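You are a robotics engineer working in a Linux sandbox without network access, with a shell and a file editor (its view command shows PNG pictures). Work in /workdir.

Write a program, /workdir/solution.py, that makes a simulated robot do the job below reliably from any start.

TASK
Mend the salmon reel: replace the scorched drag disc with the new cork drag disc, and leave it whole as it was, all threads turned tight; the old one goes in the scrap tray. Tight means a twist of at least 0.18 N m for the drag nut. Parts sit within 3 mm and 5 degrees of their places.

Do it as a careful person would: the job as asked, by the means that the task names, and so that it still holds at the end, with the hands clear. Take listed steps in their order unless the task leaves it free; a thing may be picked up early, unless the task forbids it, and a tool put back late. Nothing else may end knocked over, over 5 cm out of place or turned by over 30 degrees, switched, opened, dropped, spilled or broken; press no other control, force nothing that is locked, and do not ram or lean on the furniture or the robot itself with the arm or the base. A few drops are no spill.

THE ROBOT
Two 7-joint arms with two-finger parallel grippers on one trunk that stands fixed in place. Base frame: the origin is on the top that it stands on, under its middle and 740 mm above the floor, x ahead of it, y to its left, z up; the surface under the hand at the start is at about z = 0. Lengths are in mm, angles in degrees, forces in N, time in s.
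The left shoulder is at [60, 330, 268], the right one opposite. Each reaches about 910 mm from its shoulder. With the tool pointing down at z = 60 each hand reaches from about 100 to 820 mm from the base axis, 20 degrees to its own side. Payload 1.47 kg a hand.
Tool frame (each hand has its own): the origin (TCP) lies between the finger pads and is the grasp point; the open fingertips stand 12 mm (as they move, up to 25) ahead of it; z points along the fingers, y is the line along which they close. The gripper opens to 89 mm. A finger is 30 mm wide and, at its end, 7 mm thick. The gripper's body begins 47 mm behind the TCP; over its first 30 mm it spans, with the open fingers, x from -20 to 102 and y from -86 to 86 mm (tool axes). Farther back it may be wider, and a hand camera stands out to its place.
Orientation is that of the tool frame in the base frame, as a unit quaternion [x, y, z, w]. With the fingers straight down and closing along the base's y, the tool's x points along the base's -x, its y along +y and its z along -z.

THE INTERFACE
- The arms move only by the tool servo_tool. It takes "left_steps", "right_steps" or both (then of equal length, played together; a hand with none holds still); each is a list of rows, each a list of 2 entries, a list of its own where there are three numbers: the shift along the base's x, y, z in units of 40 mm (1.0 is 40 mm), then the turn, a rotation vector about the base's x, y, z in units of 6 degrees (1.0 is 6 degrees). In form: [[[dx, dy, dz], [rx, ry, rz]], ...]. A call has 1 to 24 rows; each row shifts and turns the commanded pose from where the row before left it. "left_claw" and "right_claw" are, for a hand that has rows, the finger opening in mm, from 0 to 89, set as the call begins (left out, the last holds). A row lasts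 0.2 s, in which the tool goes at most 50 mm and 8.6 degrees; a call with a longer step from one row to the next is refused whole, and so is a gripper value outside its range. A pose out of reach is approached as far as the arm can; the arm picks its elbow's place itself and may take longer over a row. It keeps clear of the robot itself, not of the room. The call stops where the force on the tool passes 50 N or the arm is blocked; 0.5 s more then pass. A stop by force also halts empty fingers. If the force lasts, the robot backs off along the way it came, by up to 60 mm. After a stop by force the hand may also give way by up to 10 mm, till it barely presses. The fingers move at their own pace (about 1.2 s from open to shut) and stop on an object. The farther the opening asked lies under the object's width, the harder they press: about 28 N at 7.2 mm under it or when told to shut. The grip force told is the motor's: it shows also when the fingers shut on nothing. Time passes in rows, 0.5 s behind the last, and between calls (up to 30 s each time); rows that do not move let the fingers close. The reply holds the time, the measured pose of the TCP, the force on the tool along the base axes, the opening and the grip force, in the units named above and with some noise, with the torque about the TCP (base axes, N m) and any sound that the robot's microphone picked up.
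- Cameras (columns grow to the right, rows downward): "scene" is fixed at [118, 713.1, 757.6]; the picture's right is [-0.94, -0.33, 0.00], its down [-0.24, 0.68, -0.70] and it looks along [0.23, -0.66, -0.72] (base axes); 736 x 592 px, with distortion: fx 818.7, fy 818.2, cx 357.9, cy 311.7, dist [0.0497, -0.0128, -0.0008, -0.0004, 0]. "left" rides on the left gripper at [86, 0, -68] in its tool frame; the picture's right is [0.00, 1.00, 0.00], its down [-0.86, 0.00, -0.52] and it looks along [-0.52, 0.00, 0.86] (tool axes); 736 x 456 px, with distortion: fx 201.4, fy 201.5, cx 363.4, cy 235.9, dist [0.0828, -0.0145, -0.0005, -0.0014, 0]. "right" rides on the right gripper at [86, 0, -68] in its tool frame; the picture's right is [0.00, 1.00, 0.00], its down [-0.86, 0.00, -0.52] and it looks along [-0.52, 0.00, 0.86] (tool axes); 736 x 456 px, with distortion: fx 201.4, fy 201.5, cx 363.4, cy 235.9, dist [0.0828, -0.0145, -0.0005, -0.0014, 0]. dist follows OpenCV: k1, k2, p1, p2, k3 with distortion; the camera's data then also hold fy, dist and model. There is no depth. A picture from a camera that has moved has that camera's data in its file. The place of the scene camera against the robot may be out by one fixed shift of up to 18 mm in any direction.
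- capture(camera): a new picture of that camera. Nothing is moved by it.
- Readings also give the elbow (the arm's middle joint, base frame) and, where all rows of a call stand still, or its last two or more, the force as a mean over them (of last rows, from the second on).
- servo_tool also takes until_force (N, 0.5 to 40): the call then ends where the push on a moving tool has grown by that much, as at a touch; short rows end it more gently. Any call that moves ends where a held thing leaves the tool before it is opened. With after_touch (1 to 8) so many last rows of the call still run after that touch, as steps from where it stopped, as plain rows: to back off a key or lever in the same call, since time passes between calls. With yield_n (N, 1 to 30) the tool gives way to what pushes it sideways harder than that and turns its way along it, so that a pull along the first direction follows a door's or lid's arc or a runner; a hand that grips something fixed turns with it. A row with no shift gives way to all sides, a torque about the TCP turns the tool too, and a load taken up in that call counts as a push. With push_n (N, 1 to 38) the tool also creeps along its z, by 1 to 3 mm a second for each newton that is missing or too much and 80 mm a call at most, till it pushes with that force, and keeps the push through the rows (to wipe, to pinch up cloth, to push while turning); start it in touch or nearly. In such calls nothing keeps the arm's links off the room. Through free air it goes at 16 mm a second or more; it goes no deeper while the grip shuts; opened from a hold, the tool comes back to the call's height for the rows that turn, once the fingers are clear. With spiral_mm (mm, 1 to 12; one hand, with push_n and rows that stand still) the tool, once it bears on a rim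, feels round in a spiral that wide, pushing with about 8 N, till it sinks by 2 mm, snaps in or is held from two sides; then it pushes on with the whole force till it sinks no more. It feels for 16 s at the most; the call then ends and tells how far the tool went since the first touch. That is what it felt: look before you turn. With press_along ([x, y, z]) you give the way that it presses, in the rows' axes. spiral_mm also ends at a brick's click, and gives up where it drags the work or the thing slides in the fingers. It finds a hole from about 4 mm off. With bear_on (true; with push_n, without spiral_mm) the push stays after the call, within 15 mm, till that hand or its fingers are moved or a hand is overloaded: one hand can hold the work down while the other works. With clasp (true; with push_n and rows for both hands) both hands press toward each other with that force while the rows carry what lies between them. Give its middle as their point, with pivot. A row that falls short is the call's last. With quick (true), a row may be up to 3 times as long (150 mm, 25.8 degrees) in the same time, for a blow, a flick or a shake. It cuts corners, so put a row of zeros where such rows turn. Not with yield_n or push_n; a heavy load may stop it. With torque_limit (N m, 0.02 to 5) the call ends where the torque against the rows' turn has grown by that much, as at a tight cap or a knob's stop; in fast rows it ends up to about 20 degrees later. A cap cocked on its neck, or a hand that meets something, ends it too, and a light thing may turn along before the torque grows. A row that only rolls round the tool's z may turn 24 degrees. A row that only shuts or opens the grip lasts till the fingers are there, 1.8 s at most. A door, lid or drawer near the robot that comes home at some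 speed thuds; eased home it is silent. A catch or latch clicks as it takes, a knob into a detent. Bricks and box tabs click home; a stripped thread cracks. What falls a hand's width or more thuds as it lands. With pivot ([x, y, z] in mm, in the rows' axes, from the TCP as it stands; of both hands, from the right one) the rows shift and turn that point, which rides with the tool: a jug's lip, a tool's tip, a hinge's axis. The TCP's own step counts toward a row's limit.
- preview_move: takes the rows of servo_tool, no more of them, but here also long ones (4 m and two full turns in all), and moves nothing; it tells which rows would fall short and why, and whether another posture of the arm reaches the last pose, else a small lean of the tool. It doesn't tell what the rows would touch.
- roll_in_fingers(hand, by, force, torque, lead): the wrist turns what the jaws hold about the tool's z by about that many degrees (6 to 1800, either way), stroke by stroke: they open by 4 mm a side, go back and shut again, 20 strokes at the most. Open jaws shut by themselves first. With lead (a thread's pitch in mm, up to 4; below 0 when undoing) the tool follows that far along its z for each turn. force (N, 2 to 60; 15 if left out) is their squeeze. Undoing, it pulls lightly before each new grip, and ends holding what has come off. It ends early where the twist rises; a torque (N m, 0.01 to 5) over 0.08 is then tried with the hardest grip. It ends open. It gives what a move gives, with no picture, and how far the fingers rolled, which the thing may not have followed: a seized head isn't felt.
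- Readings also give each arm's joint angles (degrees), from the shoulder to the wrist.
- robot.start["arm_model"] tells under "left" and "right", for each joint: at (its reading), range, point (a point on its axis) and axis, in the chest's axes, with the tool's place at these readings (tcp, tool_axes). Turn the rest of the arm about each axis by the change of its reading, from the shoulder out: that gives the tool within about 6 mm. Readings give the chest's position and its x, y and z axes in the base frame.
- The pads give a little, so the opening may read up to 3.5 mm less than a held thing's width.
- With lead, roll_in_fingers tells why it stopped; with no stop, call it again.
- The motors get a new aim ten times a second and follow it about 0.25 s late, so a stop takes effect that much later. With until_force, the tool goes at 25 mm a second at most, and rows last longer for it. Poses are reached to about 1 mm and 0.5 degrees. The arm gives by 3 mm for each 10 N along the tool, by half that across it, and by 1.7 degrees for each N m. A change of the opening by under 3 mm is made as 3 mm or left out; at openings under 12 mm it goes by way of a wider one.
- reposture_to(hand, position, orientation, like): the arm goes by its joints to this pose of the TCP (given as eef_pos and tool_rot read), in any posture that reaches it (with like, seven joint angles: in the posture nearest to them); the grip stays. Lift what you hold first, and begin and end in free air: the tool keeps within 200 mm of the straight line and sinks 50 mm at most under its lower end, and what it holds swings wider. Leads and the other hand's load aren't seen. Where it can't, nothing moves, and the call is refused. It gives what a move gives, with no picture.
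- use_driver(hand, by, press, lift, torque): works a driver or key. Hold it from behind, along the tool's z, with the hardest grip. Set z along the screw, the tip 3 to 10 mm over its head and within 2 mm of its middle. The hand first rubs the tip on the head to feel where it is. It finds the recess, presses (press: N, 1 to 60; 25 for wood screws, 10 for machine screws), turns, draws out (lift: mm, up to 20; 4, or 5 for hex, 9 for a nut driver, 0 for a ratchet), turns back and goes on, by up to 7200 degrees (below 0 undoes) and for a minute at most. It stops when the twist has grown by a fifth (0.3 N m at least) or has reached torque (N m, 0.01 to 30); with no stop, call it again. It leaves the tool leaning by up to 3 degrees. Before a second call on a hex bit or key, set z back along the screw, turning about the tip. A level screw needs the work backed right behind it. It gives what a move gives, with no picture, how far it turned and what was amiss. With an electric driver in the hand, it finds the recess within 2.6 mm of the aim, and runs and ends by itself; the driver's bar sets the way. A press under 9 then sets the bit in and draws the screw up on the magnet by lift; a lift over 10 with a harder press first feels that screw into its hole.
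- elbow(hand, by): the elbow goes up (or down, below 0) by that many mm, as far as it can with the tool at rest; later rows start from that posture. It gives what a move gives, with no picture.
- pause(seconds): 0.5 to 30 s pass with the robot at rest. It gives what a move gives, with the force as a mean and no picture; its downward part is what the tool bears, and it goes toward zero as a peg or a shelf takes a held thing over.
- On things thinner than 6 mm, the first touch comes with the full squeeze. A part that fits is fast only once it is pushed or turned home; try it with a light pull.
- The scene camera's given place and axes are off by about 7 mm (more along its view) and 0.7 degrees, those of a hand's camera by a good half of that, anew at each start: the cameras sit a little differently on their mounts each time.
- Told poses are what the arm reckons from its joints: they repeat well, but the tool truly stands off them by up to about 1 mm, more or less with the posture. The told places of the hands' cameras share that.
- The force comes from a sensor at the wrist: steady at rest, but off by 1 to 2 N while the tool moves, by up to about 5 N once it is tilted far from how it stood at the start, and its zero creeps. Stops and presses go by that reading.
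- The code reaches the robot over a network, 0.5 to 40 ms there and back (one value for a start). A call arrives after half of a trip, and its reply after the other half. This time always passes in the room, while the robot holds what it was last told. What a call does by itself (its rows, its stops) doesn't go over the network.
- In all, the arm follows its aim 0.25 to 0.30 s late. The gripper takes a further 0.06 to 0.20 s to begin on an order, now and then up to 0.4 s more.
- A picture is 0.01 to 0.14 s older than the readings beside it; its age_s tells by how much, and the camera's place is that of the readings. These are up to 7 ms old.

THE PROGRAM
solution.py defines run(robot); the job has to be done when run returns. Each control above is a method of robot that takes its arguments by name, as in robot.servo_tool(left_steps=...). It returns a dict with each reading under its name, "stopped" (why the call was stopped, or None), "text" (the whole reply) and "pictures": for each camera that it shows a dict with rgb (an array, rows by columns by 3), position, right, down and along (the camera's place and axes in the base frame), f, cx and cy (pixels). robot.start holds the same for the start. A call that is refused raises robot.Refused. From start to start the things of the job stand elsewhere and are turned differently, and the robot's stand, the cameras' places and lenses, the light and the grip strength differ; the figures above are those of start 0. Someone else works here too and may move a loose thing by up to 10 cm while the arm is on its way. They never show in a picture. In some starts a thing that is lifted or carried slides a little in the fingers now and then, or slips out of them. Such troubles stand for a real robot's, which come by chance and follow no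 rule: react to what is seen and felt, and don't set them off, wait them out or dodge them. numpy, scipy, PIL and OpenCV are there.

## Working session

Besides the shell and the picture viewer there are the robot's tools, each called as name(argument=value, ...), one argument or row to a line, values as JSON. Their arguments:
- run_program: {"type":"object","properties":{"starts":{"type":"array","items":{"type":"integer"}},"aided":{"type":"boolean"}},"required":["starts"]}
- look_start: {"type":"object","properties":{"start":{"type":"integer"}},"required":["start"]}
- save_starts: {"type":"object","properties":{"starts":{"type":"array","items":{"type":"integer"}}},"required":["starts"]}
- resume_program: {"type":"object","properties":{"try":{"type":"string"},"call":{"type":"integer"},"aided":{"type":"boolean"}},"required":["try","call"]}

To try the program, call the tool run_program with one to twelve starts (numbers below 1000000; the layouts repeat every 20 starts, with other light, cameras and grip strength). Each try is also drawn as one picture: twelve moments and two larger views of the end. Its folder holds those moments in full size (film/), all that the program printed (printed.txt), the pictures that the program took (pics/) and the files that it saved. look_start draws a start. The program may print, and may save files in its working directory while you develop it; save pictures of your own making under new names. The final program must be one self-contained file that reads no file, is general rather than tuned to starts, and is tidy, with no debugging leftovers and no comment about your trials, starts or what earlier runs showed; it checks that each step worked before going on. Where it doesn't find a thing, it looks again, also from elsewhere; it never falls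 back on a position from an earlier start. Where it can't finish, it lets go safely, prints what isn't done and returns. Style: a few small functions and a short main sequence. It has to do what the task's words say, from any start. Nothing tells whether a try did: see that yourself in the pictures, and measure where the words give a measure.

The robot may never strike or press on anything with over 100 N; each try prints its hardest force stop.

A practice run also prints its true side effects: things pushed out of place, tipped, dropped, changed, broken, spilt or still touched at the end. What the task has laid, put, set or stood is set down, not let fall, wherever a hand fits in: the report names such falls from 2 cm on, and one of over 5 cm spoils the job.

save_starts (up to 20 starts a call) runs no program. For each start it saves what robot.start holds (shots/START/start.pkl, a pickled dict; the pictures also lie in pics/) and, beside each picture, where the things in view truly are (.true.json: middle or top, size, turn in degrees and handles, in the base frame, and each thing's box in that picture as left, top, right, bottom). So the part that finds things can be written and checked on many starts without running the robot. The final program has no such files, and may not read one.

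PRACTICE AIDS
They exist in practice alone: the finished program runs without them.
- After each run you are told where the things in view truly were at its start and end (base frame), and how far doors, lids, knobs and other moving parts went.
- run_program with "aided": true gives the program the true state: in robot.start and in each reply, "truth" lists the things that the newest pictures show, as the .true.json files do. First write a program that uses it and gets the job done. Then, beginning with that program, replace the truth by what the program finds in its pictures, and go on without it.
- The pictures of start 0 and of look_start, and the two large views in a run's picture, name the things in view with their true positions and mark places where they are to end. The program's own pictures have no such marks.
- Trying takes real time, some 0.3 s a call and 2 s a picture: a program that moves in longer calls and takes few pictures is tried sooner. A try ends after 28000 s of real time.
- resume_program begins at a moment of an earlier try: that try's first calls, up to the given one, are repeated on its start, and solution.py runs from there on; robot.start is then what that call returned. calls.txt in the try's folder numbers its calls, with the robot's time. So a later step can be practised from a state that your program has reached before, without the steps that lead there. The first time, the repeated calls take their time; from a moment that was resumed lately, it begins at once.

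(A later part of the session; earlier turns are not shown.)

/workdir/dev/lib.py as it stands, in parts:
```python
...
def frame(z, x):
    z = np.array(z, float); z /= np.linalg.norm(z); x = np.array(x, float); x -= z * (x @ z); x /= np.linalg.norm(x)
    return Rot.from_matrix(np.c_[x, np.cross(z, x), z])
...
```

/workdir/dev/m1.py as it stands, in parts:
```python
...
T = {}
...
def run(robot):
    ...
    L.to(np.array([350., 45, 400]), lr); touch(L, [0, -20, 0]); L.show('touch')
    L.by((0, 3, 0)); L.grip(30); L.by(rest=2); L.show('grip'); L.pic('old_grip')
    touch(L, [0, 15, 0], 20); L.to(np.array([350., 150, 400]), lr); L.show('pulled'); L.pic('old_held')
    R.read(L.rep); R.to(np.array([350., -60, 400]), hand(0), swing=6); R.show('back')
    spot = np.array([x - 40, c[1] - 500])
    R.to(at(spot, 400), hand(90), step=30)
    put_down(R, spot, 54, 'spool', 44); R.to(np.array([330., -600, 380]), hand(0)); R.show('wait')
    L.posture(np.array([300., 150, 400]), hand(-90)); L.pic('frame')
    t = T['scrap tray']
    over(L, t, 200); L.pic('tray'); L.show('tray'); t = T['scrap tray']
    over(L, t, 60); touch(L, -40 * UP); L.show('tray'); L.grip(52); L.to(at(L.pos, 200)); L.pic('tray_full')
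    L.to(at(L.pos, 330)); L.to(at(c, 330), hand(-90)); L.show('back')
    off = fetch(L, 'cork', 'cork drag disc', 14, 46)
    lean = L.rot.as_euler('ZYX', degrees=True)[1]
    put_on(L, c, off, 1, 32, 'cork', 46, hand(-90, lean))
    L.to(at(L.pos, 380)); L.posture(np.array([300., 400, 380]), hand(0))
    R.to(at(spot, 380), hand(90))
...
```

View /workdir/dev/a.png

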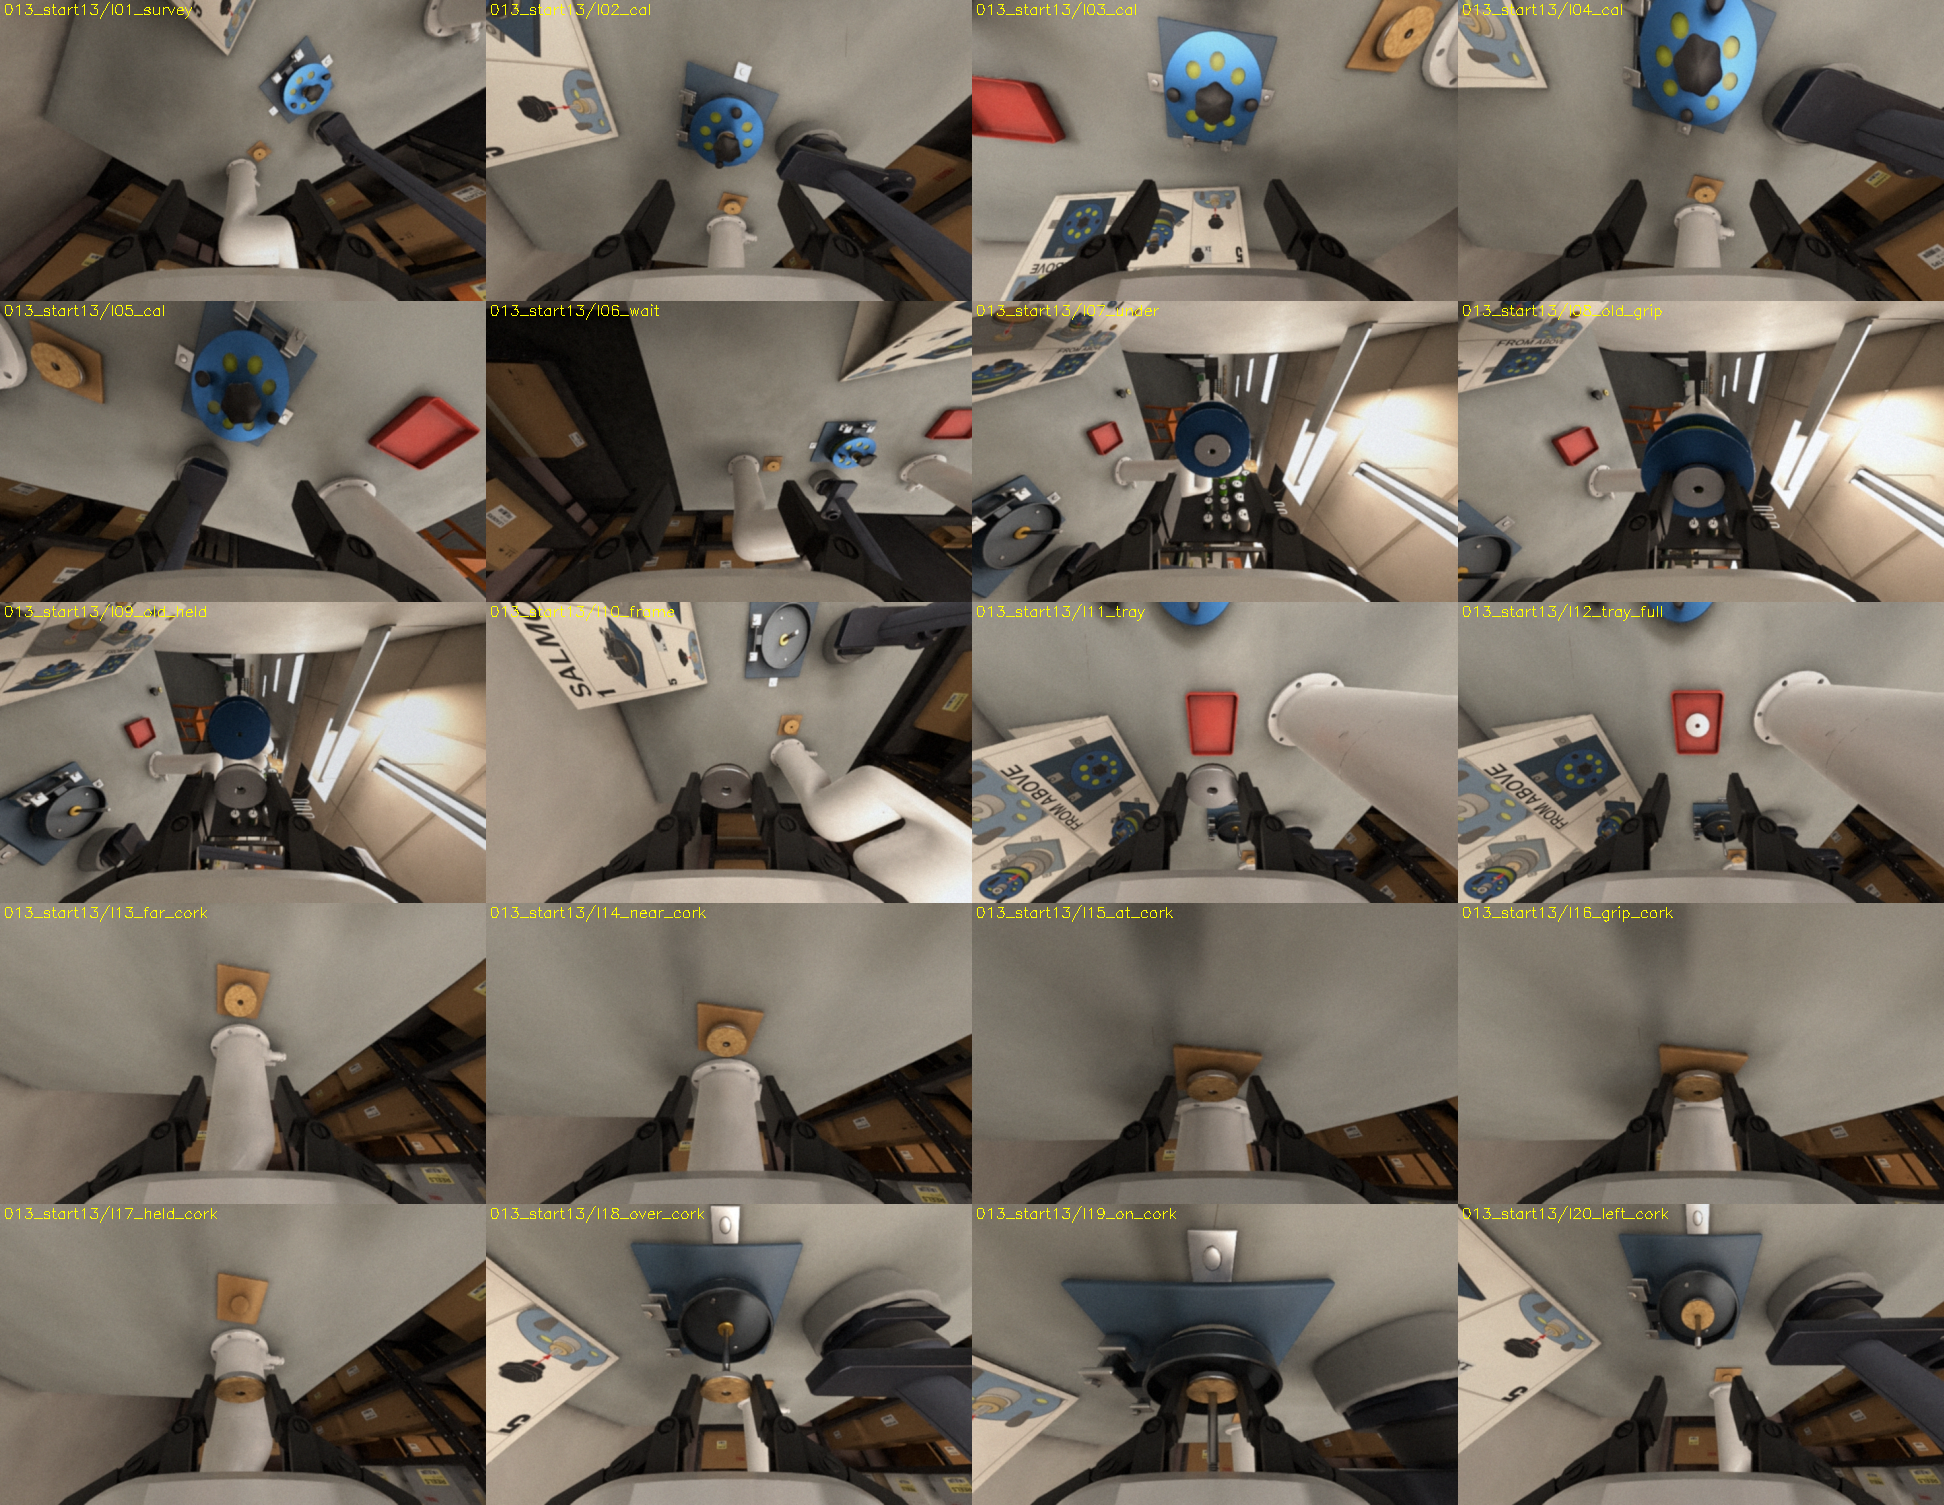

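View /workdir/dev/b.png

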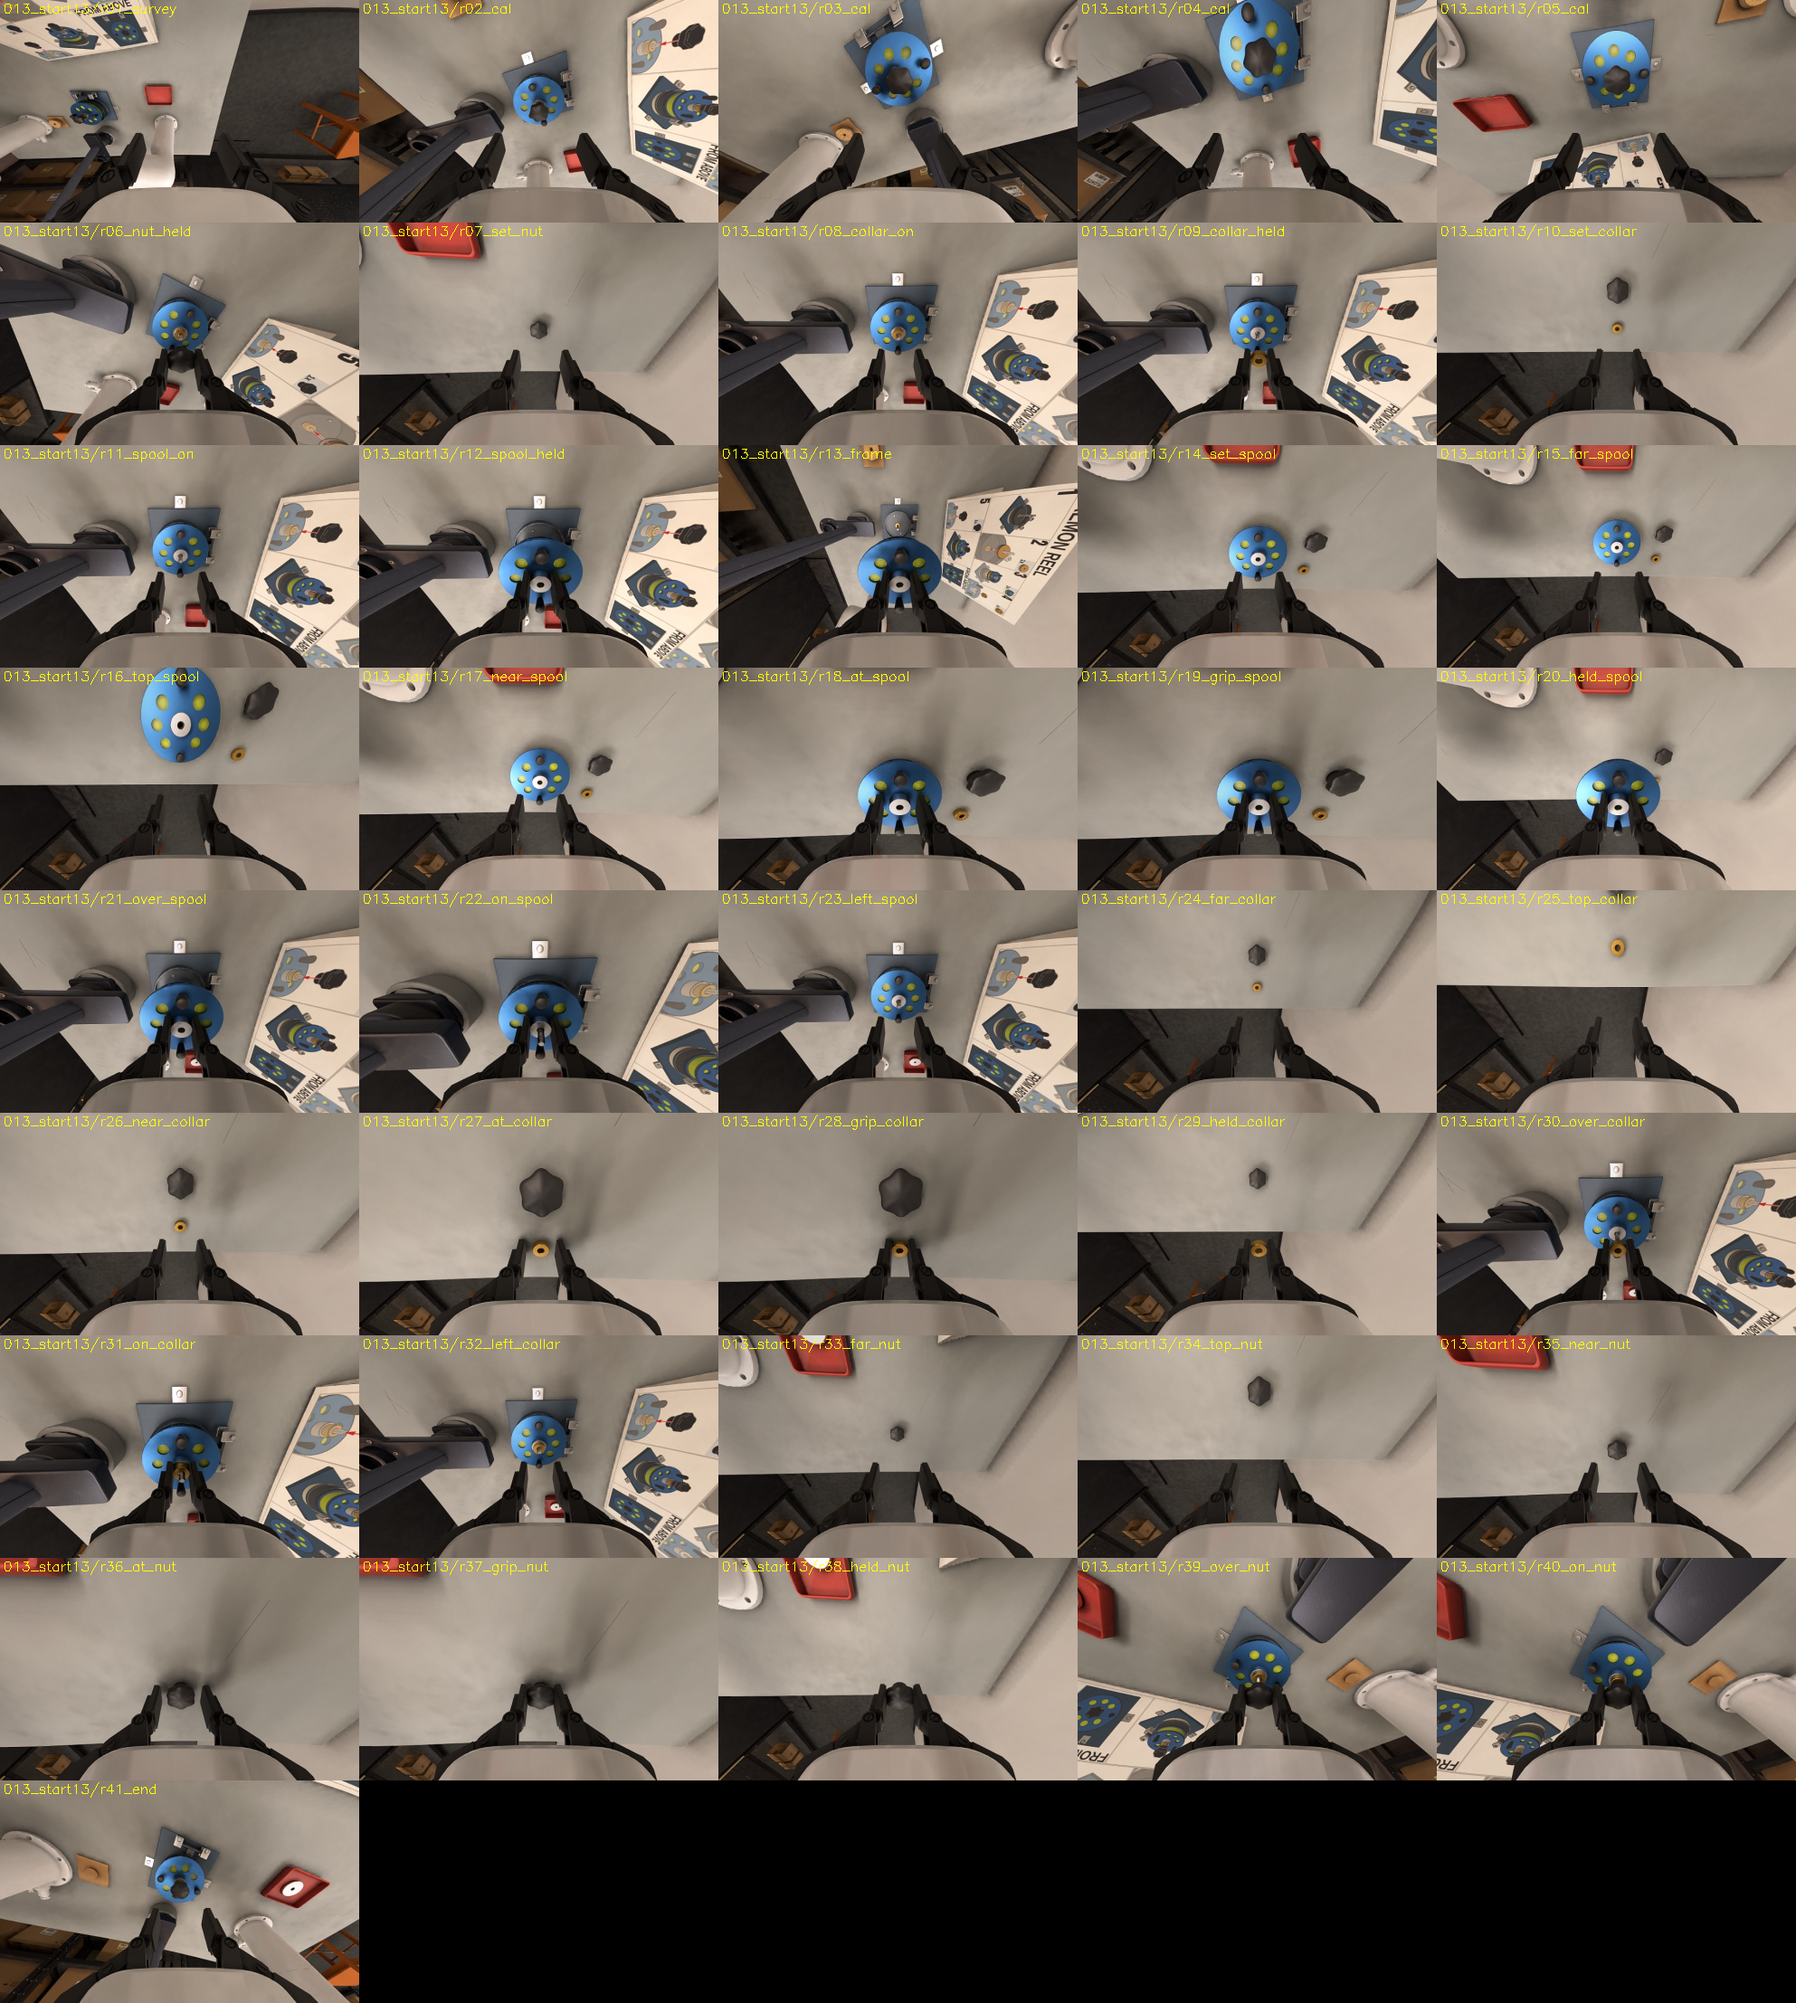

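```bash
cd /workdir; cat > dev/v0.py <<'E'
import pickle,numpy as np,cv2,glob,sys
from scipy.spatial.transform import Rotation as Rot
from scipy.optimize import least_squares
np.set_printoptions(suppress=True,precision=2)
class View:
    def __init__(s,p,fix=np.zeros(6)):
        s.p=p; A=np.array([p['right'],p['down'],p['along']]).T
        s.o=np.array(p['position'])+A@fix[:3]; s.A=A@Rot.from_rotvec(fix[3:],degrees=True).as_matrix()
    def project(s,P):
        p=s.p; d=(P-s.o)@s.A; z=np.maximum(d[...,2],1e-3); x=d[...,0]/z; y=d[...,1]/z
        k1,k2,p1,p2,k3=p['dist']; r2=np.minimum(x*x+y*y,5); k=1+k1*r2+k2*r2**2+k3*r2**3
        return np.stack([p['cx']+p['f']*(x*k+2*p1*x*y+p2*(r2+2*x*x)), p['cy']+p['fy']*(y*k+p1*(r2+2*y*y)+2*p2*x*y)],-1)
    def plane(s,c,z,half,res):
        t=np.arange(-half,half+res/2,res); P=np.stack(np.broadcast_arrays(c[0]+t[:,None],c[1]+t[None],float(z)),-1)
        return cv2.remap(s.p['rgb'],s.project(P).astype('f4'),None,cv2.INTER_CUBIC),P
def load(f): return pickle.load(open(f,'rb'))
def tru(d,n):
    for t in d['truth']:
        if t['name']==n: return np.array(t['centre'])
if __name__=='__main__':
    ims=[]
    R='runs/013_start13/'
    for f,n,z,h in [(f'{a}0{k}_cal','reel spool',67,66) for a in 'lr' for k in (2,3,4,5)]+[('l01_survey','reel spool',67,66),('r01_survey','reel spool',67,66),('r16_top_spool','reel spool',26,66),('r17_near_spool','reel spool',26,66),
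      ('l01_survey','cork drag disc',22,66),('l03_cal','cork drag disc',22,66),('l13_far_cork','cork drag disc',22,44),('l14_near_cork','cork drag disc',22,44),('l15_at_cork','cork drag disc',22,44),('l17_held_cork','disc rest',22,44),
      ('r25_top_collar','thrust collar',9,22),('r26_near_collar','thrust collar',9,22),('r27_at_collar','thrust collar',9,22),('r34_top_nut','drag nut',20,33),('r35_near_nut','drag nut',20,33),('r36_at_nut','drag nut',20,33)]:
        d=load(R+f+'.pkl'); im,_=View(d['pic']).plane(tru(d,n),z,h,h/150); im=im[...,::-1].copy(); cv2.putText(im,f,(3,14),0,.5,(0,255,255),1); ims.append(im)
    cv2.imwrite('dev/a.png',np.vstack([np.hstack(ims[i:i+6]) for i in range(0,24,6)]))
    print({k:v for k,v in d['pic'].items() if k!='rgb'})
E
python3 dev/v0.py
```

```text
{'position': array([ 358.3, -392.7,  101. ]), 'right': array([1.  , 0.01, 0.01]), 'down': array([ 0.  , -0.86,  0.51]), 'along': array([ 0.01, -0.51, -0.86]), 'f': 201.4, 'cx': 363.4, 'cy': 235.9, 'fy': 201.5, 'dist': array([ 0.08, -0.01, -0.  , -0.  ,  0.  ]), 'model': 'radial', 'age_s': 0.102}
```

View /workdir/dev/a.png

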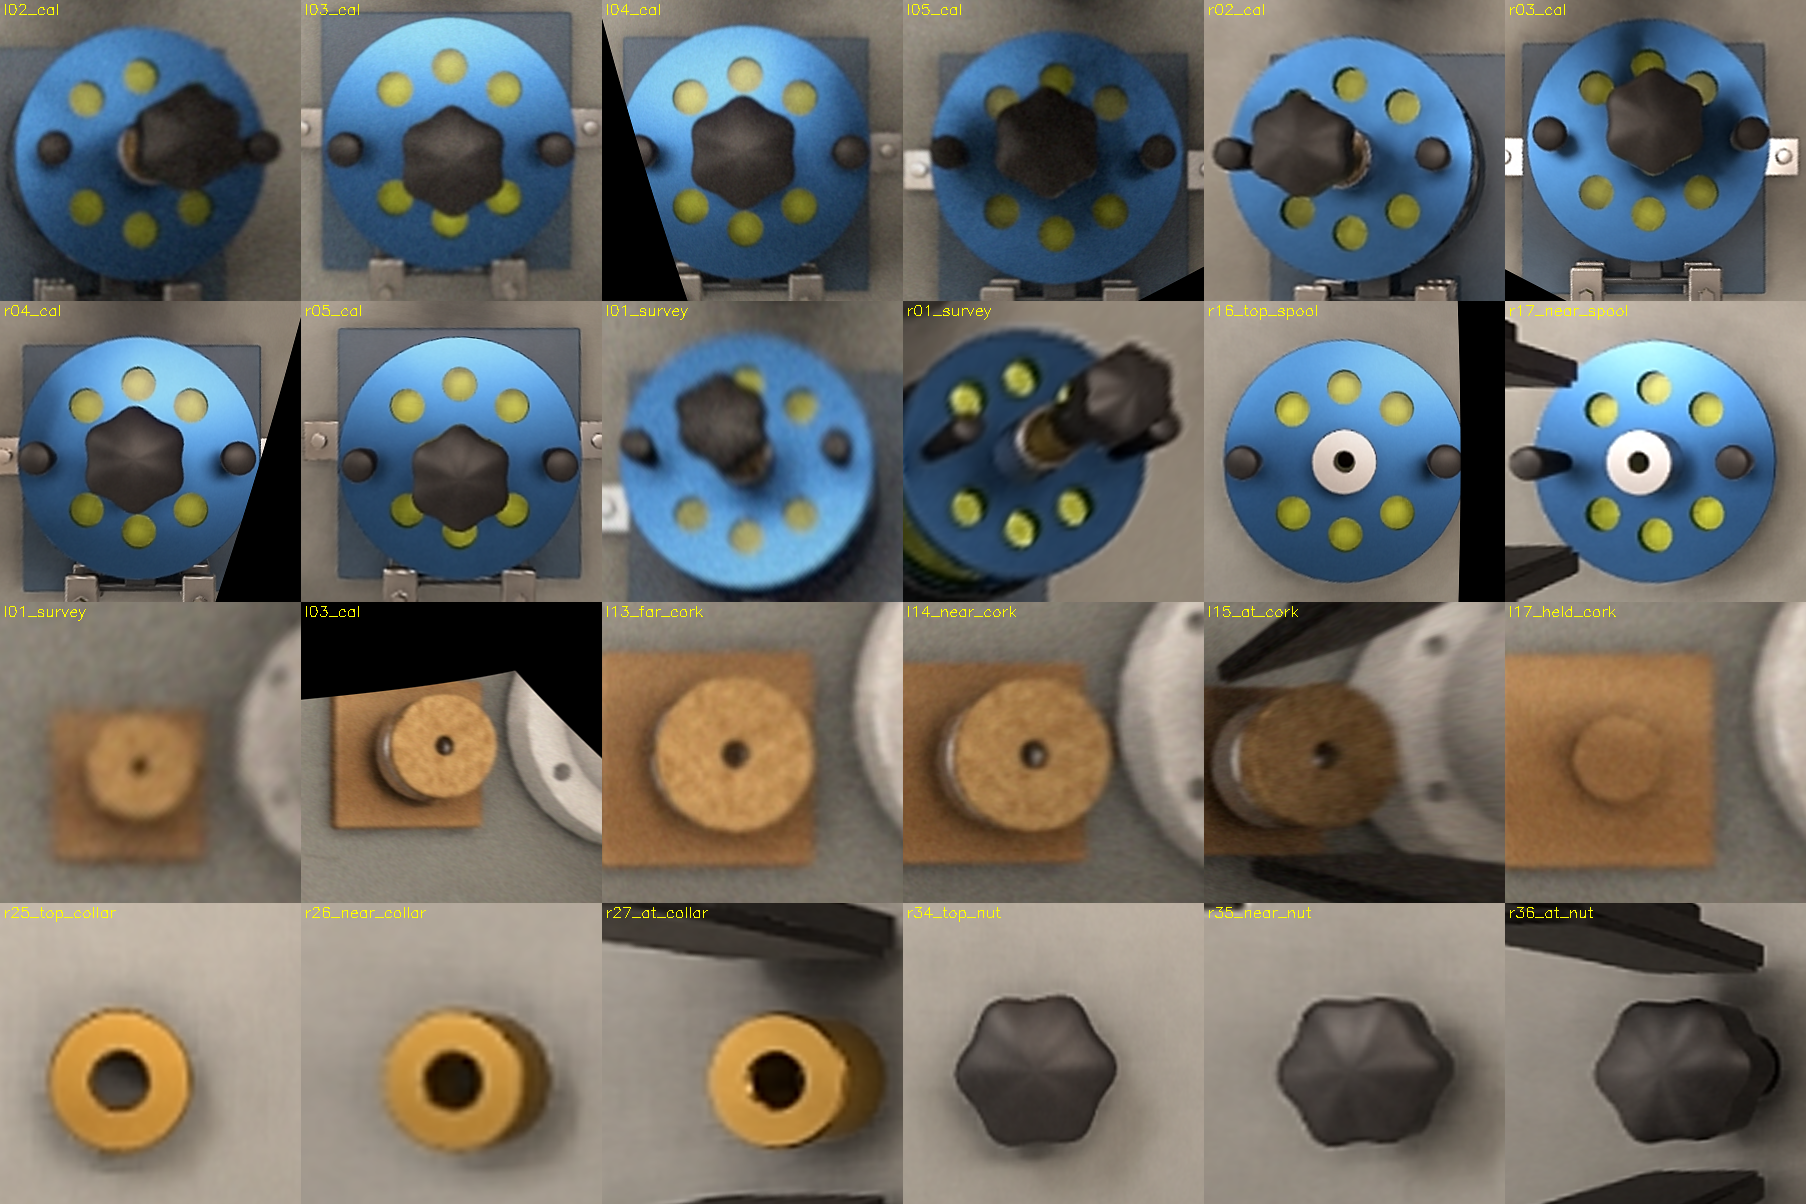

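```bash
cd /workdir; cat > dev/v1.py <<'E'
import pickle,numpy as np,cv2,glob,sys
from scipy.spatial.transform import Rotation as Rot
from scipy.optimize import least_squares
np.set_printoptions(suppress=True,precision=2,linewidth=200)
def at(xy, z): return np.array([xy[0], xy[1], z], float)
def unit(a): return np.stack([np.cos(np.radians(a)), np.sin(np.radians(a))], -1)
def bearing(d): return np.degrees(np.arctan2(d[..., 1], d[..., 0]))
class View:
    def __init__(s,p,fix=np.zeros(6)):
        s.p=p; A=np.array([p['right'],p['down'],p['along']]).T
        s.o=np.array(p['position'])+A@fix[:3]; s.A=A@Rot.from_rotvec(fix[3:],degrees=True).as_matrix()
    def project(s,P):
        p=s.p; d=(P-s.o)@s.A; z=np.maximum(d[...,2],1e-3); x=d[...,0]/z; y=d[...,1]/z
        k1,k2,p1,p2,k3=p['dist']; r2=np.minimum(x*x+y*y,5); k=1+k1*r2+k2*r2**2+k3*r2**3
        return np.stack([p['cx']+p['f']*(x*k+2*p1*x*y+p2*(r2+2*x*x)), p['cy']+p['fy']*(y*k+p1*(r2+2*y*y)+2*p2*x*y)],-1)
    def plane(s,c,half,res):
        t=np.arange(-half,half+res/2,res); P=c+np.stack(np.broadcast_arrays(t[:,None],t[None],0.),-1)
        rgb=cv2.GaussianBlur(s.p['rgb'].astype('f4'),(0,0),.6)
        return np.log(cv2.remap(rgb,s.project(P).astype('f4'),None,cv2.INTER_LINEAR,borderMode=cv2.BORDER_REPLICATE)+8),P
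def load(f): return pickle.load(open(f,'rb'))
def tru(d,n):
    for t in d['truth']:
        if t['name']==n: return np.array(t['centre'])
RING=33.
def holes(v,c,half,res):
    im,P=v.plane(c,half,res)
    y=im[...,1]-im[...,2]; k=int(20/res)|1
    top=cv2.morphologyEx(y,cv2.MORPH_TOPHAT,np.ones((k,k),'u1'))
    n,lab,st,mid=cv2.connectedComponentsWithStats((top>.45).astype('u1'))
    out=[]
    for i in np.flatnonzero((st[:,4]*res**2>60)&(st[:,4]*res**2<300)):
        q=P[lab==i]; ev=np.linalg.eigvalsh(np.cov(q[:,:2].T))
        out.append([*q.mean(0),len(q)*res**2,ev[0]/ev[1]])
    return np.array(out)
if __name__=='__main__':
    R='runs/013_start13/'
    for a in 'lr':
        obs=[]
        for k in (2,3,4,5):
            d=load(R+f'{a}0{k}_cal.pkl'); v=View(d['pic']); c=tru(d,'reel spool'); h=holes(v,at(c,67),60,.5)
            print(a,k,h[:,3].round(),h[:,4])
            h=h[(h[:,4]>.65)&(h[:,3]>130)&(abs(np.linalg.norm(h[:,:2]-c[:2],axis=1)-33)<8)]
            obs.append((d['pic'],v.project(h[:,:3]),np.round(bearing(h[:,:2]-c[:2])/60)*60))
        def res(x):
            r=[x[:3]/4*.3,x[3:6]/.5*.3]
            for p,uv,ang in obs:
                P=np.c_[x[6:8]+x[9]*unit(ang+x[8]),np.full(len(ang),67.)]
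                r.append((View(p,x[:6]).project(P)-uv).ravel())
            return np.concatenate(r)
        s=least_squares(res,np.r_[np.zeros(6),c[:2],0,33]); print(s.x,np.sqrt(np.mean(s.fun[6:]**2)),np.abs(s.fun[6:]).max()); print('sd',np.sqrt(np.diag(np.linalg.inv(s.jac.T@s.jac)))*.3)
E
python3 dev/v1.py
```

```text
l 2 [156. 156. 198. 200. 210.] [0.97 0.94 0.77 0.91 0.97]
l 3 [144. 169. 166. 192. 179. 173.] [0.96 0.99 0.97 0.9  0.69 0.64]
l 4 [104. 156. 133. 188. 199. 199.] [0.95 0.96 0.94 0.95 0.95 0.94]
l 5 [172. 167. 112. 111.  60. 173. 188. 194.] [0.93 0.97 0.49 0.76 0.75 0.95 0.94 0.93]
[ -7.96  21.79  -1.07   4.85   1.94   1.3  160.96   0.06  -0.04  34.89] 7.21470586539758 14.808604350800238
sd [1.12 0.93 0.33 0.26 0.26 0.28 0.05 0.06 0.17 0.11]
r 2 [154. 155. 170. 184. 176.] [0.96 0.95 0.71 0.96 0.94]
r 3 [148. 162. 110.  72. 161. 174. 177.] [0.58 0.97 0.43 0.77 0.96 0.93 0.95]
r 4 [107. 159. 124. 182. 180. 186.] [0.96 0.97 0.83 0.98 0.99 0.94]
r 5 [152. 168. 166. 166. 168. 149.] [0.97 0.97 0.98 0.71 0.71 0.5 ]
[-16.29  17.17  -4.21   4.86   3.18   1.93 161.37  -0.07  -2.82  33.36] 6.338082302175477 12.766598025448971
sd [1.19 1.04 0.37 0.28 0.28 0.3  0.06 0.06 0.2  0.12]
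```

```bash
cd /workdir; sed -i 's#/60)\*60))#/45)*45))#; s/h\[:,4\]>.65/h[:,4]>.85/' dev/v1.py; python3 dev/v1.py | grep -v '^[lr] '
```

```text
[  0.69   2.17  -0.22  -0.42  -0.09  -0.35 160.12  -0.34   0.28  33.99] 0.26613433348710064 0.5644067975469511
sd [1.03 1.   0.32 0.29 0.25 0.29 0.05 0.06 0.18 0.12]
[ -4.42   0.17  -9.24  -0.19   0.03  -0.15 159.87  -0.26   0.24  33.96] 0.11246954349172802 0.24045709476757793
sd [1.13 1.2  0.43 0.33 0.27 0.32 0.06 0.07 0.22 0.15]
```

```bash
cd /workdir; cat > dev/main.py <<'E'
"""Replace the scorched drag disc of a salmon reel.

The right hand takes the reel apart and puts it together again; the left hand
deals with the two discs. Lengths are in mm, angles in degrees, base frame.
"""
from dataclasses import dataclass

import cv2
import numpy as np
from scipy.optimize import least_squares
from scipy.spatial.transform import Rotation

UP = np.array([0.0, 0.0, 1.0])
HIGH, LOW = 350.0, 165.0    # travelling heights: over the leaflet, over the reel
SPINDLE_TOP = 101.0
THREAD_TOP = 96.5           # underside of the nut where it meets the thread
HOLE_RING = 34.0            # radius of the ring of holes in the spool's face
STROKE = 140.0              # the wrist rolls this far to either side
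TIGHT = 0.30                # N m

# Features of a picture, as weights of log red, log green and log blue.
DARK, WARM, RED, YELLOW = (-1, 0, 0), (1, 0, -1), (1, -1, 0), (0, 1, -1)


class Trouble(Exception):
    """A step cannot be done."""


@dataclass(eq=False)
class Part:
    """Heights count from the part's underside."""
    name: str
    width: float            # where the fingers take it
    seat: float             # height of its underside in the whole reel
    grip: float             # height of the fingertips on it
    face: float             # height of the mark by which it is seen


NUT = Part("drag nut", 36, 89, 9, 17)
COLLAR = Part("thrust collar", 22, 80, 2, 9)
SPOOL = Part("spool", 28, 41, 29.5, 26)
NEW_DISC = Part("cork disc", 46, 32, 1.5, 9)
OLD_DISC = Part("scorched disc", 46, 32, 1.5, 9)
TRAY = Part("scrap tray", 90, 0, 0, 18)


# ---------------------------------------------------------------- geometry

def at(point, z):
    return np.array([point[0], point[1], z], float)


def unit(angle):
    angle = np.radians(angle)
    return np.stack([np.cos(angle), np.sin(angle), 0 * angle], -1)


def bearing(offset):
    return np.degrees(np.arctan2(offset[..., 1], offset[..., 0]))


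def span(offset):
    return np.hypot(offset[..., 0], offset[..., 1])


def wrap(angle, period=360):
    return (angle + period / 2) % period - period / 2


def pointing(yaw, lean=0.0):
    """Fingers down, the camera towards `yaw`, the wrist leaning that way by `lean`."""
    return Rotation.from_euler("ZYX", [yaw, lean, 180], degrees=True)


def fingertip(opening):
    """How far the fingertips stand ahead of the tool's origin."""
    return np.sqrt(55**2 - (opening / 2 - 9)**2) - 30


# ------------------------------------------------------------------ seeing

class View:
    """A hand camera's picture, its pose corrected by `mount` (shift, turn)."""

    def __init__(self, picture, mount):
        self.picture = picture
        axes = np.array([picture["right"], picture["down"], picture["along"]]).T
        self.origin = picture["position"] + axes @ mount[:3]
        self.axes = axes @ Rotation.from_rotvec(mount[3:], degrees=True).as_matrix()

    def pixels(self, points):
        lens = self.picture
        k1, k2, p1, p2, k3 = lens["dist"]
        local = (points - self.origin) @ self.axes
        x, y = (local[..., i] / np.maximum(local[..., 2], 1e-3) for i in (0, 1))
        r2 = np.minimum(x * x + y * y, 5)
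        scale = 1 + k1 * r2 + k2 * r2**2 + k3 * r2**3
        u = x * scale + 2 * p1 * x * y + p2 * (r2 + 2 * x * x)
        v = y * scale + 2 * p2 * x * y + p1 * (r2 + 2 * y * y)
        return np.stack([lens["cx"] + lens["f"] * u, lens["cy"] + lens["fy"] * v], -1)

    def colours(self, points):
        """Log colours at a two-dimensional array of points; black outside the picture."""
        smooth = cv2.GaussianBlur(self.picture["rgb"].astype("f4"), (0, 0), 0.6)
        return np.log(cv2.remap(smooth, self.pixels(points).astype("f4"), None, cv2.INTER_LINEAR) + 8)

    def ring(self, centre, radius):
        return self.colours(centre + radius * unit(np.arange(0.0, 360, 10))[None])[0]

    def on_level(self, point, z):
        """Where the line of sight through `point` meets the height z."""
        ray = point - self.origin
        return self.origin + ray * (z - self.origin[2]) / ray[2]


def grid(centre, half, cell):
    steps = np.arange(-half, half + cell / 2, cell)
    return centre + np.stack(np.broadcast_arrays(steps[:, None], steps[None], 0.0), -1)


def blobs(view, centre, half, feature, size, contrast, roundness=0.5):
    """Middles of the patches, `size` across, that stand out in `feature`; the clearest first."""
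    cell = max(size / 40, half / 350)
    points = grid(centre, half + size, cell)
    image = view.colours(points) @ np.array(feature, "f4")
    window = np.ones((int(1.5 * size / cell) | 1,) * 2, "u1")
    image = cv2.morphologyEx(image, cv2.MORPH_TOPHAT, window)
    _, labels, stats, _ = cv2.connectedComponentsWithStats((image > contrast).astype("u1"))
    nominal = np.pi * (size / cell / 2)**2
    found = []
    for label in np.flatnonzero(stats[1:, 4] > 0.3 * nominal) + 1:
        left, top, width, height, _ = stats[label]
        box = np.s_[top:top + height, left:left + width]
        patch = np.where(labels[box] == label, image[box], 0)
        peak = np.percentile(patch[patch > 0], 60)
        outline = cv2.convexHull(cv2.findNonZero((patch > peak / 2).astype("u1")))
        inside = points[box][cv2.fillConvexPoly(np.zeros(patch.shape, "u1"), outline, 1) > 0]
        if 0.5 < len(inside) / nominal < 1.7:
            narrow, wide = np.linalg.eigvalsh(np.cov(inside[:, :2].T))
            if narrow > roundness * wide and span(inside.mean(0) - centre) < half * 1.42:
                found.append((peak, inside.mean(0)))
    return [middle for _, middle in sorted(found, key=lambda blob: -blob[0])]


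def see_spool(view, centre, half):
    """The middle of the spool's face, the bearing of its knobs and its holes, or None."""
    holes = np.array(blobs(view, centre, half + HOLE_RING, YELLOW, 15, 0.45, 0.6)).reshape(-1, 3)
    best = holes[:0]
    for a in holes:
        for b in holes[abs(span(holes - a) - 26) < 4]:
            guess = (a + b) / 2 + HOLE_RING * np.cos(np.pi / 8) * unit(bearing(b - a) + 90)
            on_ring = holes[abs(span(holes - guess) - HOLE_RING) < 5]
            if len(on_ring) > len(best):
                best, middle = on_ring, guess
    if len(best) < 4:
        return None
    for _ in range(8):
        angles = bearing(best - middle)
        turn = np.degrees(np.angle(np.exp(8j * np.radians(angles)).sum())) / 8
        slots = turn + 45 * np.round((angles - turn) / 45)
        middle = (best - HOLE_RING * unit(slots)).mean(0)
    if span(best - middle - HOLE_RING * unit(slots)).max() > 2.5:
        return None
    lines = turn + 45.0 * np.arange(4)
    ends = view.colours(middle + 43 * unit(np.array([lines, lines + 180])))
    knobs = lines[ends[..., 2].max(0).argmin()]
    return middle, knobs, best


def see(view, part, centre, half):
    """The middle of the part's mark on the level of `centre`, or None."""
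    def warmth(point, radius):
        return np.percentile(view.ring(point, radius) @ WARM - table @ WARM, 25)

    table = np.median(view.colours(grid(centre, 200, 10)), axis=(0, 1))
    if part is SPOOL:
        found = (see_spool(view, centre, half) or [])[:1]
    elif part is TRAY:
        found = blobs(view, centre, half, RED, 115, 0.35, 0.3)
    elif part is NUT:
        found = blobs(view, centre, half, DARK, 37, 0.4)
    else:
        found = blobs(view, centre, half, DARK, 9, 0.22, 0.3)
        if part is COLLAR:
            found = [p for p in found if warmth(p, 7.5) > 0.4 > warmth(p, 18)]
        elif part is NEW_DISC:
            found = [p for p in found if min(warmth(p, 10), warmth(p, 17)) > 0.35]
    return found[0] if len(found) else None
E
cat > dev/t1.py <<'E'
import sys,glob,pickle,time; sys.path.insert(0,'dev')
from main import *
np.set_printoptions(suppress=True,precision=2,linewidth=200)
M={'l':np.array([0.69,2.17,-0.22,-0.42,-0.09,-0.35]),'r':np.array([-4.42,0.17,-9.24,-0.19,0.03,-0.15])}
N={SPOOL:('reel spool',23.5),NUT:('drag nut',12),COLLAR:('thrust collar',5),NEW_DISC:('cork drag disc',5),TRAY:('scrap tray',11)}
for f in sorted(glob.glob('runs/013_start13/*.pkl')):
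    d=pickle.load(open(f,'rb')); v=View(d['pic'],M[f.split('/')[-1][0]]); out=''
    for P,(n,h) in N.items():
        t=[np.array(t['centre']) for t in d['truth'] if t['name']==n]
        if not t or (t[0][2]>30 and P is not SPOOL) or t[0][2]>70: continue
        c=at(t[0],t[0][2]-h+P.face); t0=time.time(); r=see(v,P,c,130)
        out+=f' | {P.name[:6]} {None if r is None else (r-c)[:2].round(1)}'
        if P is SPOOL and r is not None: out+=f' k={see_spool(v,c,130)[1]:.0f}'
    print(f.split('/')[-1][:-4].ljust(16),out)
print(time.time()-t0)
E
python3 dev/t1.py
```

```text
l01_survey        | spool [1.3 0.3] k=90 | cork d [ 1.2 -0.5] | scrap  None
l02_cal           | spool [-0.1 -0.2] k=91 | cork d [-1.6 -1.2] | scrap  None
l03_cal           | spool [ 0.6 -0.3] k=90 | cork d [-0.7 -3.1] | scrap  [ 6.5 15.3]
l04_cal           | spool [ 0.  -0.4] k=90 | cork d [-1.1 -1.1] | scrap  None
l05_cal           | spool [ 0.  -0.1] k=90 | cork d [-1.8 -0.1] | scrap  [2.  7.5]
l06_wait          | spool None | cork d [ 0.1 -1.1] | scrap  [-0.4 25.3]
l07_under         | drag n None | thrust None | cork d None
l08_old_grip      | drag n None | thrust None | cork d None
l09_old_held      | drag n None | thrust None | cork d None
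l10_frame         | spool None | drag n None | thrust None | cork d [ 3.1 -2.7]
l11_tray          | spool None | drag n None | thrust None | cork d None | scrap  [ 0.7 -0.5]
l12_tray_full     | spool None | drag n None | thrust None | cork d None | scrap  [ 0.8 -0.5]
l13_far_cork      | spool None | drag n None | thrust None | cork d [-0.1 -1.2]
l14_near_cork     | spool None | drag n None | thrust None | cork d [-0.5 -1.2]
l15_at_cork       | spool None | drag n None | thrust None | cork d None
l16_grip_cork     | spool None | drag n None | thrust None | cork d None
l17_held_cork     | spool None | drag n None | thrust None
l18_over_cork     | spool None | drag n None | thrust None | scrap  None
l19_on_cork       | spool None | drag n None | thrust None | scrap  None
l20_left_cork     | spool None | drag n None | thrust None | scrap  None
r01_survey        | spool [-2.5 -0.1] k=90 | cork d [-3.2 -1.6] | scrap  [-0.5 -0.3]
r02_cal           | spool [-0.4 -0.4] k=90 | cork d None | scrap  None
r03_cal           | spool [-0.2 -0.2] k=90 | cork d [-1.6 -0.8] | scrap  None
r04_cal           | spool [-0.  -0.2] k=90 | cork d None | scrap  None
r05_cal           | spool [ 0.1 -0.4] k=90 | cork d None | scrap  [0.7 3.7]
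r06_nut_held      | spool [-0.2 -0.2] k=90 | cork d None | scrap  None
r07_set_nut       | spool None | drag n [1.6 2.2] | cork d None | scrap  None
r08_collar_on     | spool [ 0.  -0.1] k=90 | drag n None | cork d None | scrap  [-5.2 -3.7]
r09_collar_held   | spool [-0.1 -0.1] k=90 | drag n None | cork d None | scrap  None
r10_set_collar    | spool None | drag n [ 1.2 -0.2] | thrust [ 0.3 -0.8] | cork d None | scrap  None
r11_spool_on      | spool [ 0.1 -0.2] k=90 | drag n None | thrust None | cork d None | scrap  [-3.6 -2. ]
r12_spool_held    | drag n None | thrust None | cork d None | scrap  None
r13_frame         | drag n None | thrust None | cork d None
r14_set_spool     | spool [ 0.3 -0.6] k=91 | drag n [-0.2  1. ] | thrust [ 0.2 -0.7] | cork d None | scrap  None
r15_far_spool     | spool [ 0.2 -0.5] k=91 | drag n [-0.3  1. ] | thrust [ 0.1 -0.6] | scrap  None
r16_top_spool     | spool [-0.  -0.3] k=91 | drag n [-1.2 -0. ] | thrust [-0.3 -0.1] | scrap  None
r17_near_spool    | spool [ 0.8 -0.4] k=90 | drag n [-0.1  1.2] | thrust [ 0.2 -0.2] | scrap  None
r18_at_spool      | spool None | drag n None | thrust [ 0.3 -0.2] | scrap  None
r19_grip_spool    | spool [ 0.8 -0.6] k=90 | drag n None | thrust [ 0.4 -0.2] | scrap  None
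r20_held_spool    | drag n [-0.5  1.1] | thrust None | scrap  None
r21_over_spool    | drag n None | thrust None | scrap  None
r22_on_spool      | spool [ 0.2 -0.6] k=45 | drag n None | thrust None | scrap  None
r23_left_spool    | spool [-0.3  0.2] k=90 | drag n None | thrust None | scrap  [-4.5 -3.3]
r24_far_collar    | spool None | drag n [0.9 0.2] | thrust [-0.3 -0.7] | scrap  None
r25_top_collar    | spool None | drag n None | thrust [-0.4 -0.6] | scrap  None
r26_near_collar   | spool None | drag n [ 0.7 -0.2] | thrust [-0.1 -0.4] | scrap  None
r27_at_collar     | spool None | drag n [ 0.5 -0.2] | thrust [0.1 0.1] | scrap  None
r28_grip_collar   | spool None | drag n [ 0.5 -0.2] | thrust [ 0.6 -0.1] | scrap  None
r29_held_collar   | spool None | drag n [ 1.1 -0.2] | scrap  None
r30_over_collar   | spool [-0.4  0.2] k=90 | drag n None | scrap  None
r31_on_collar     | spool [-0.2  0.3] k=90 | drag n None | scrap  None
r32_left_collar   | spool [-0.2  0.2] k=90 | drag n None | scrap  None
r33_far_nut       | spool None | drag n [1.8 1.7] | scrap  None
r34_top_nut       | spool None | drag n [ 0.5 -0. ] | scrap  None
r35_near_nut      | spool None | drag n [1.4 2.9] | scrap  None
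r36_at_nut        | spool None | drag n None | scrap  None
r37_grip_nut      | spool None | drag n None | scrap  None
r38_held_nut      | spool None | scrap  None
r39_over_nut      | spool [-0.7 -0.1] k=90 | scrap  None
r40_on_nut        | spool [-0.9  0.1] k=91 | scrap  None
r41_end           | spool [-0.2 -0.1] k=90 | scrap  [1.1 3.9]
0.0065288543701171875
```

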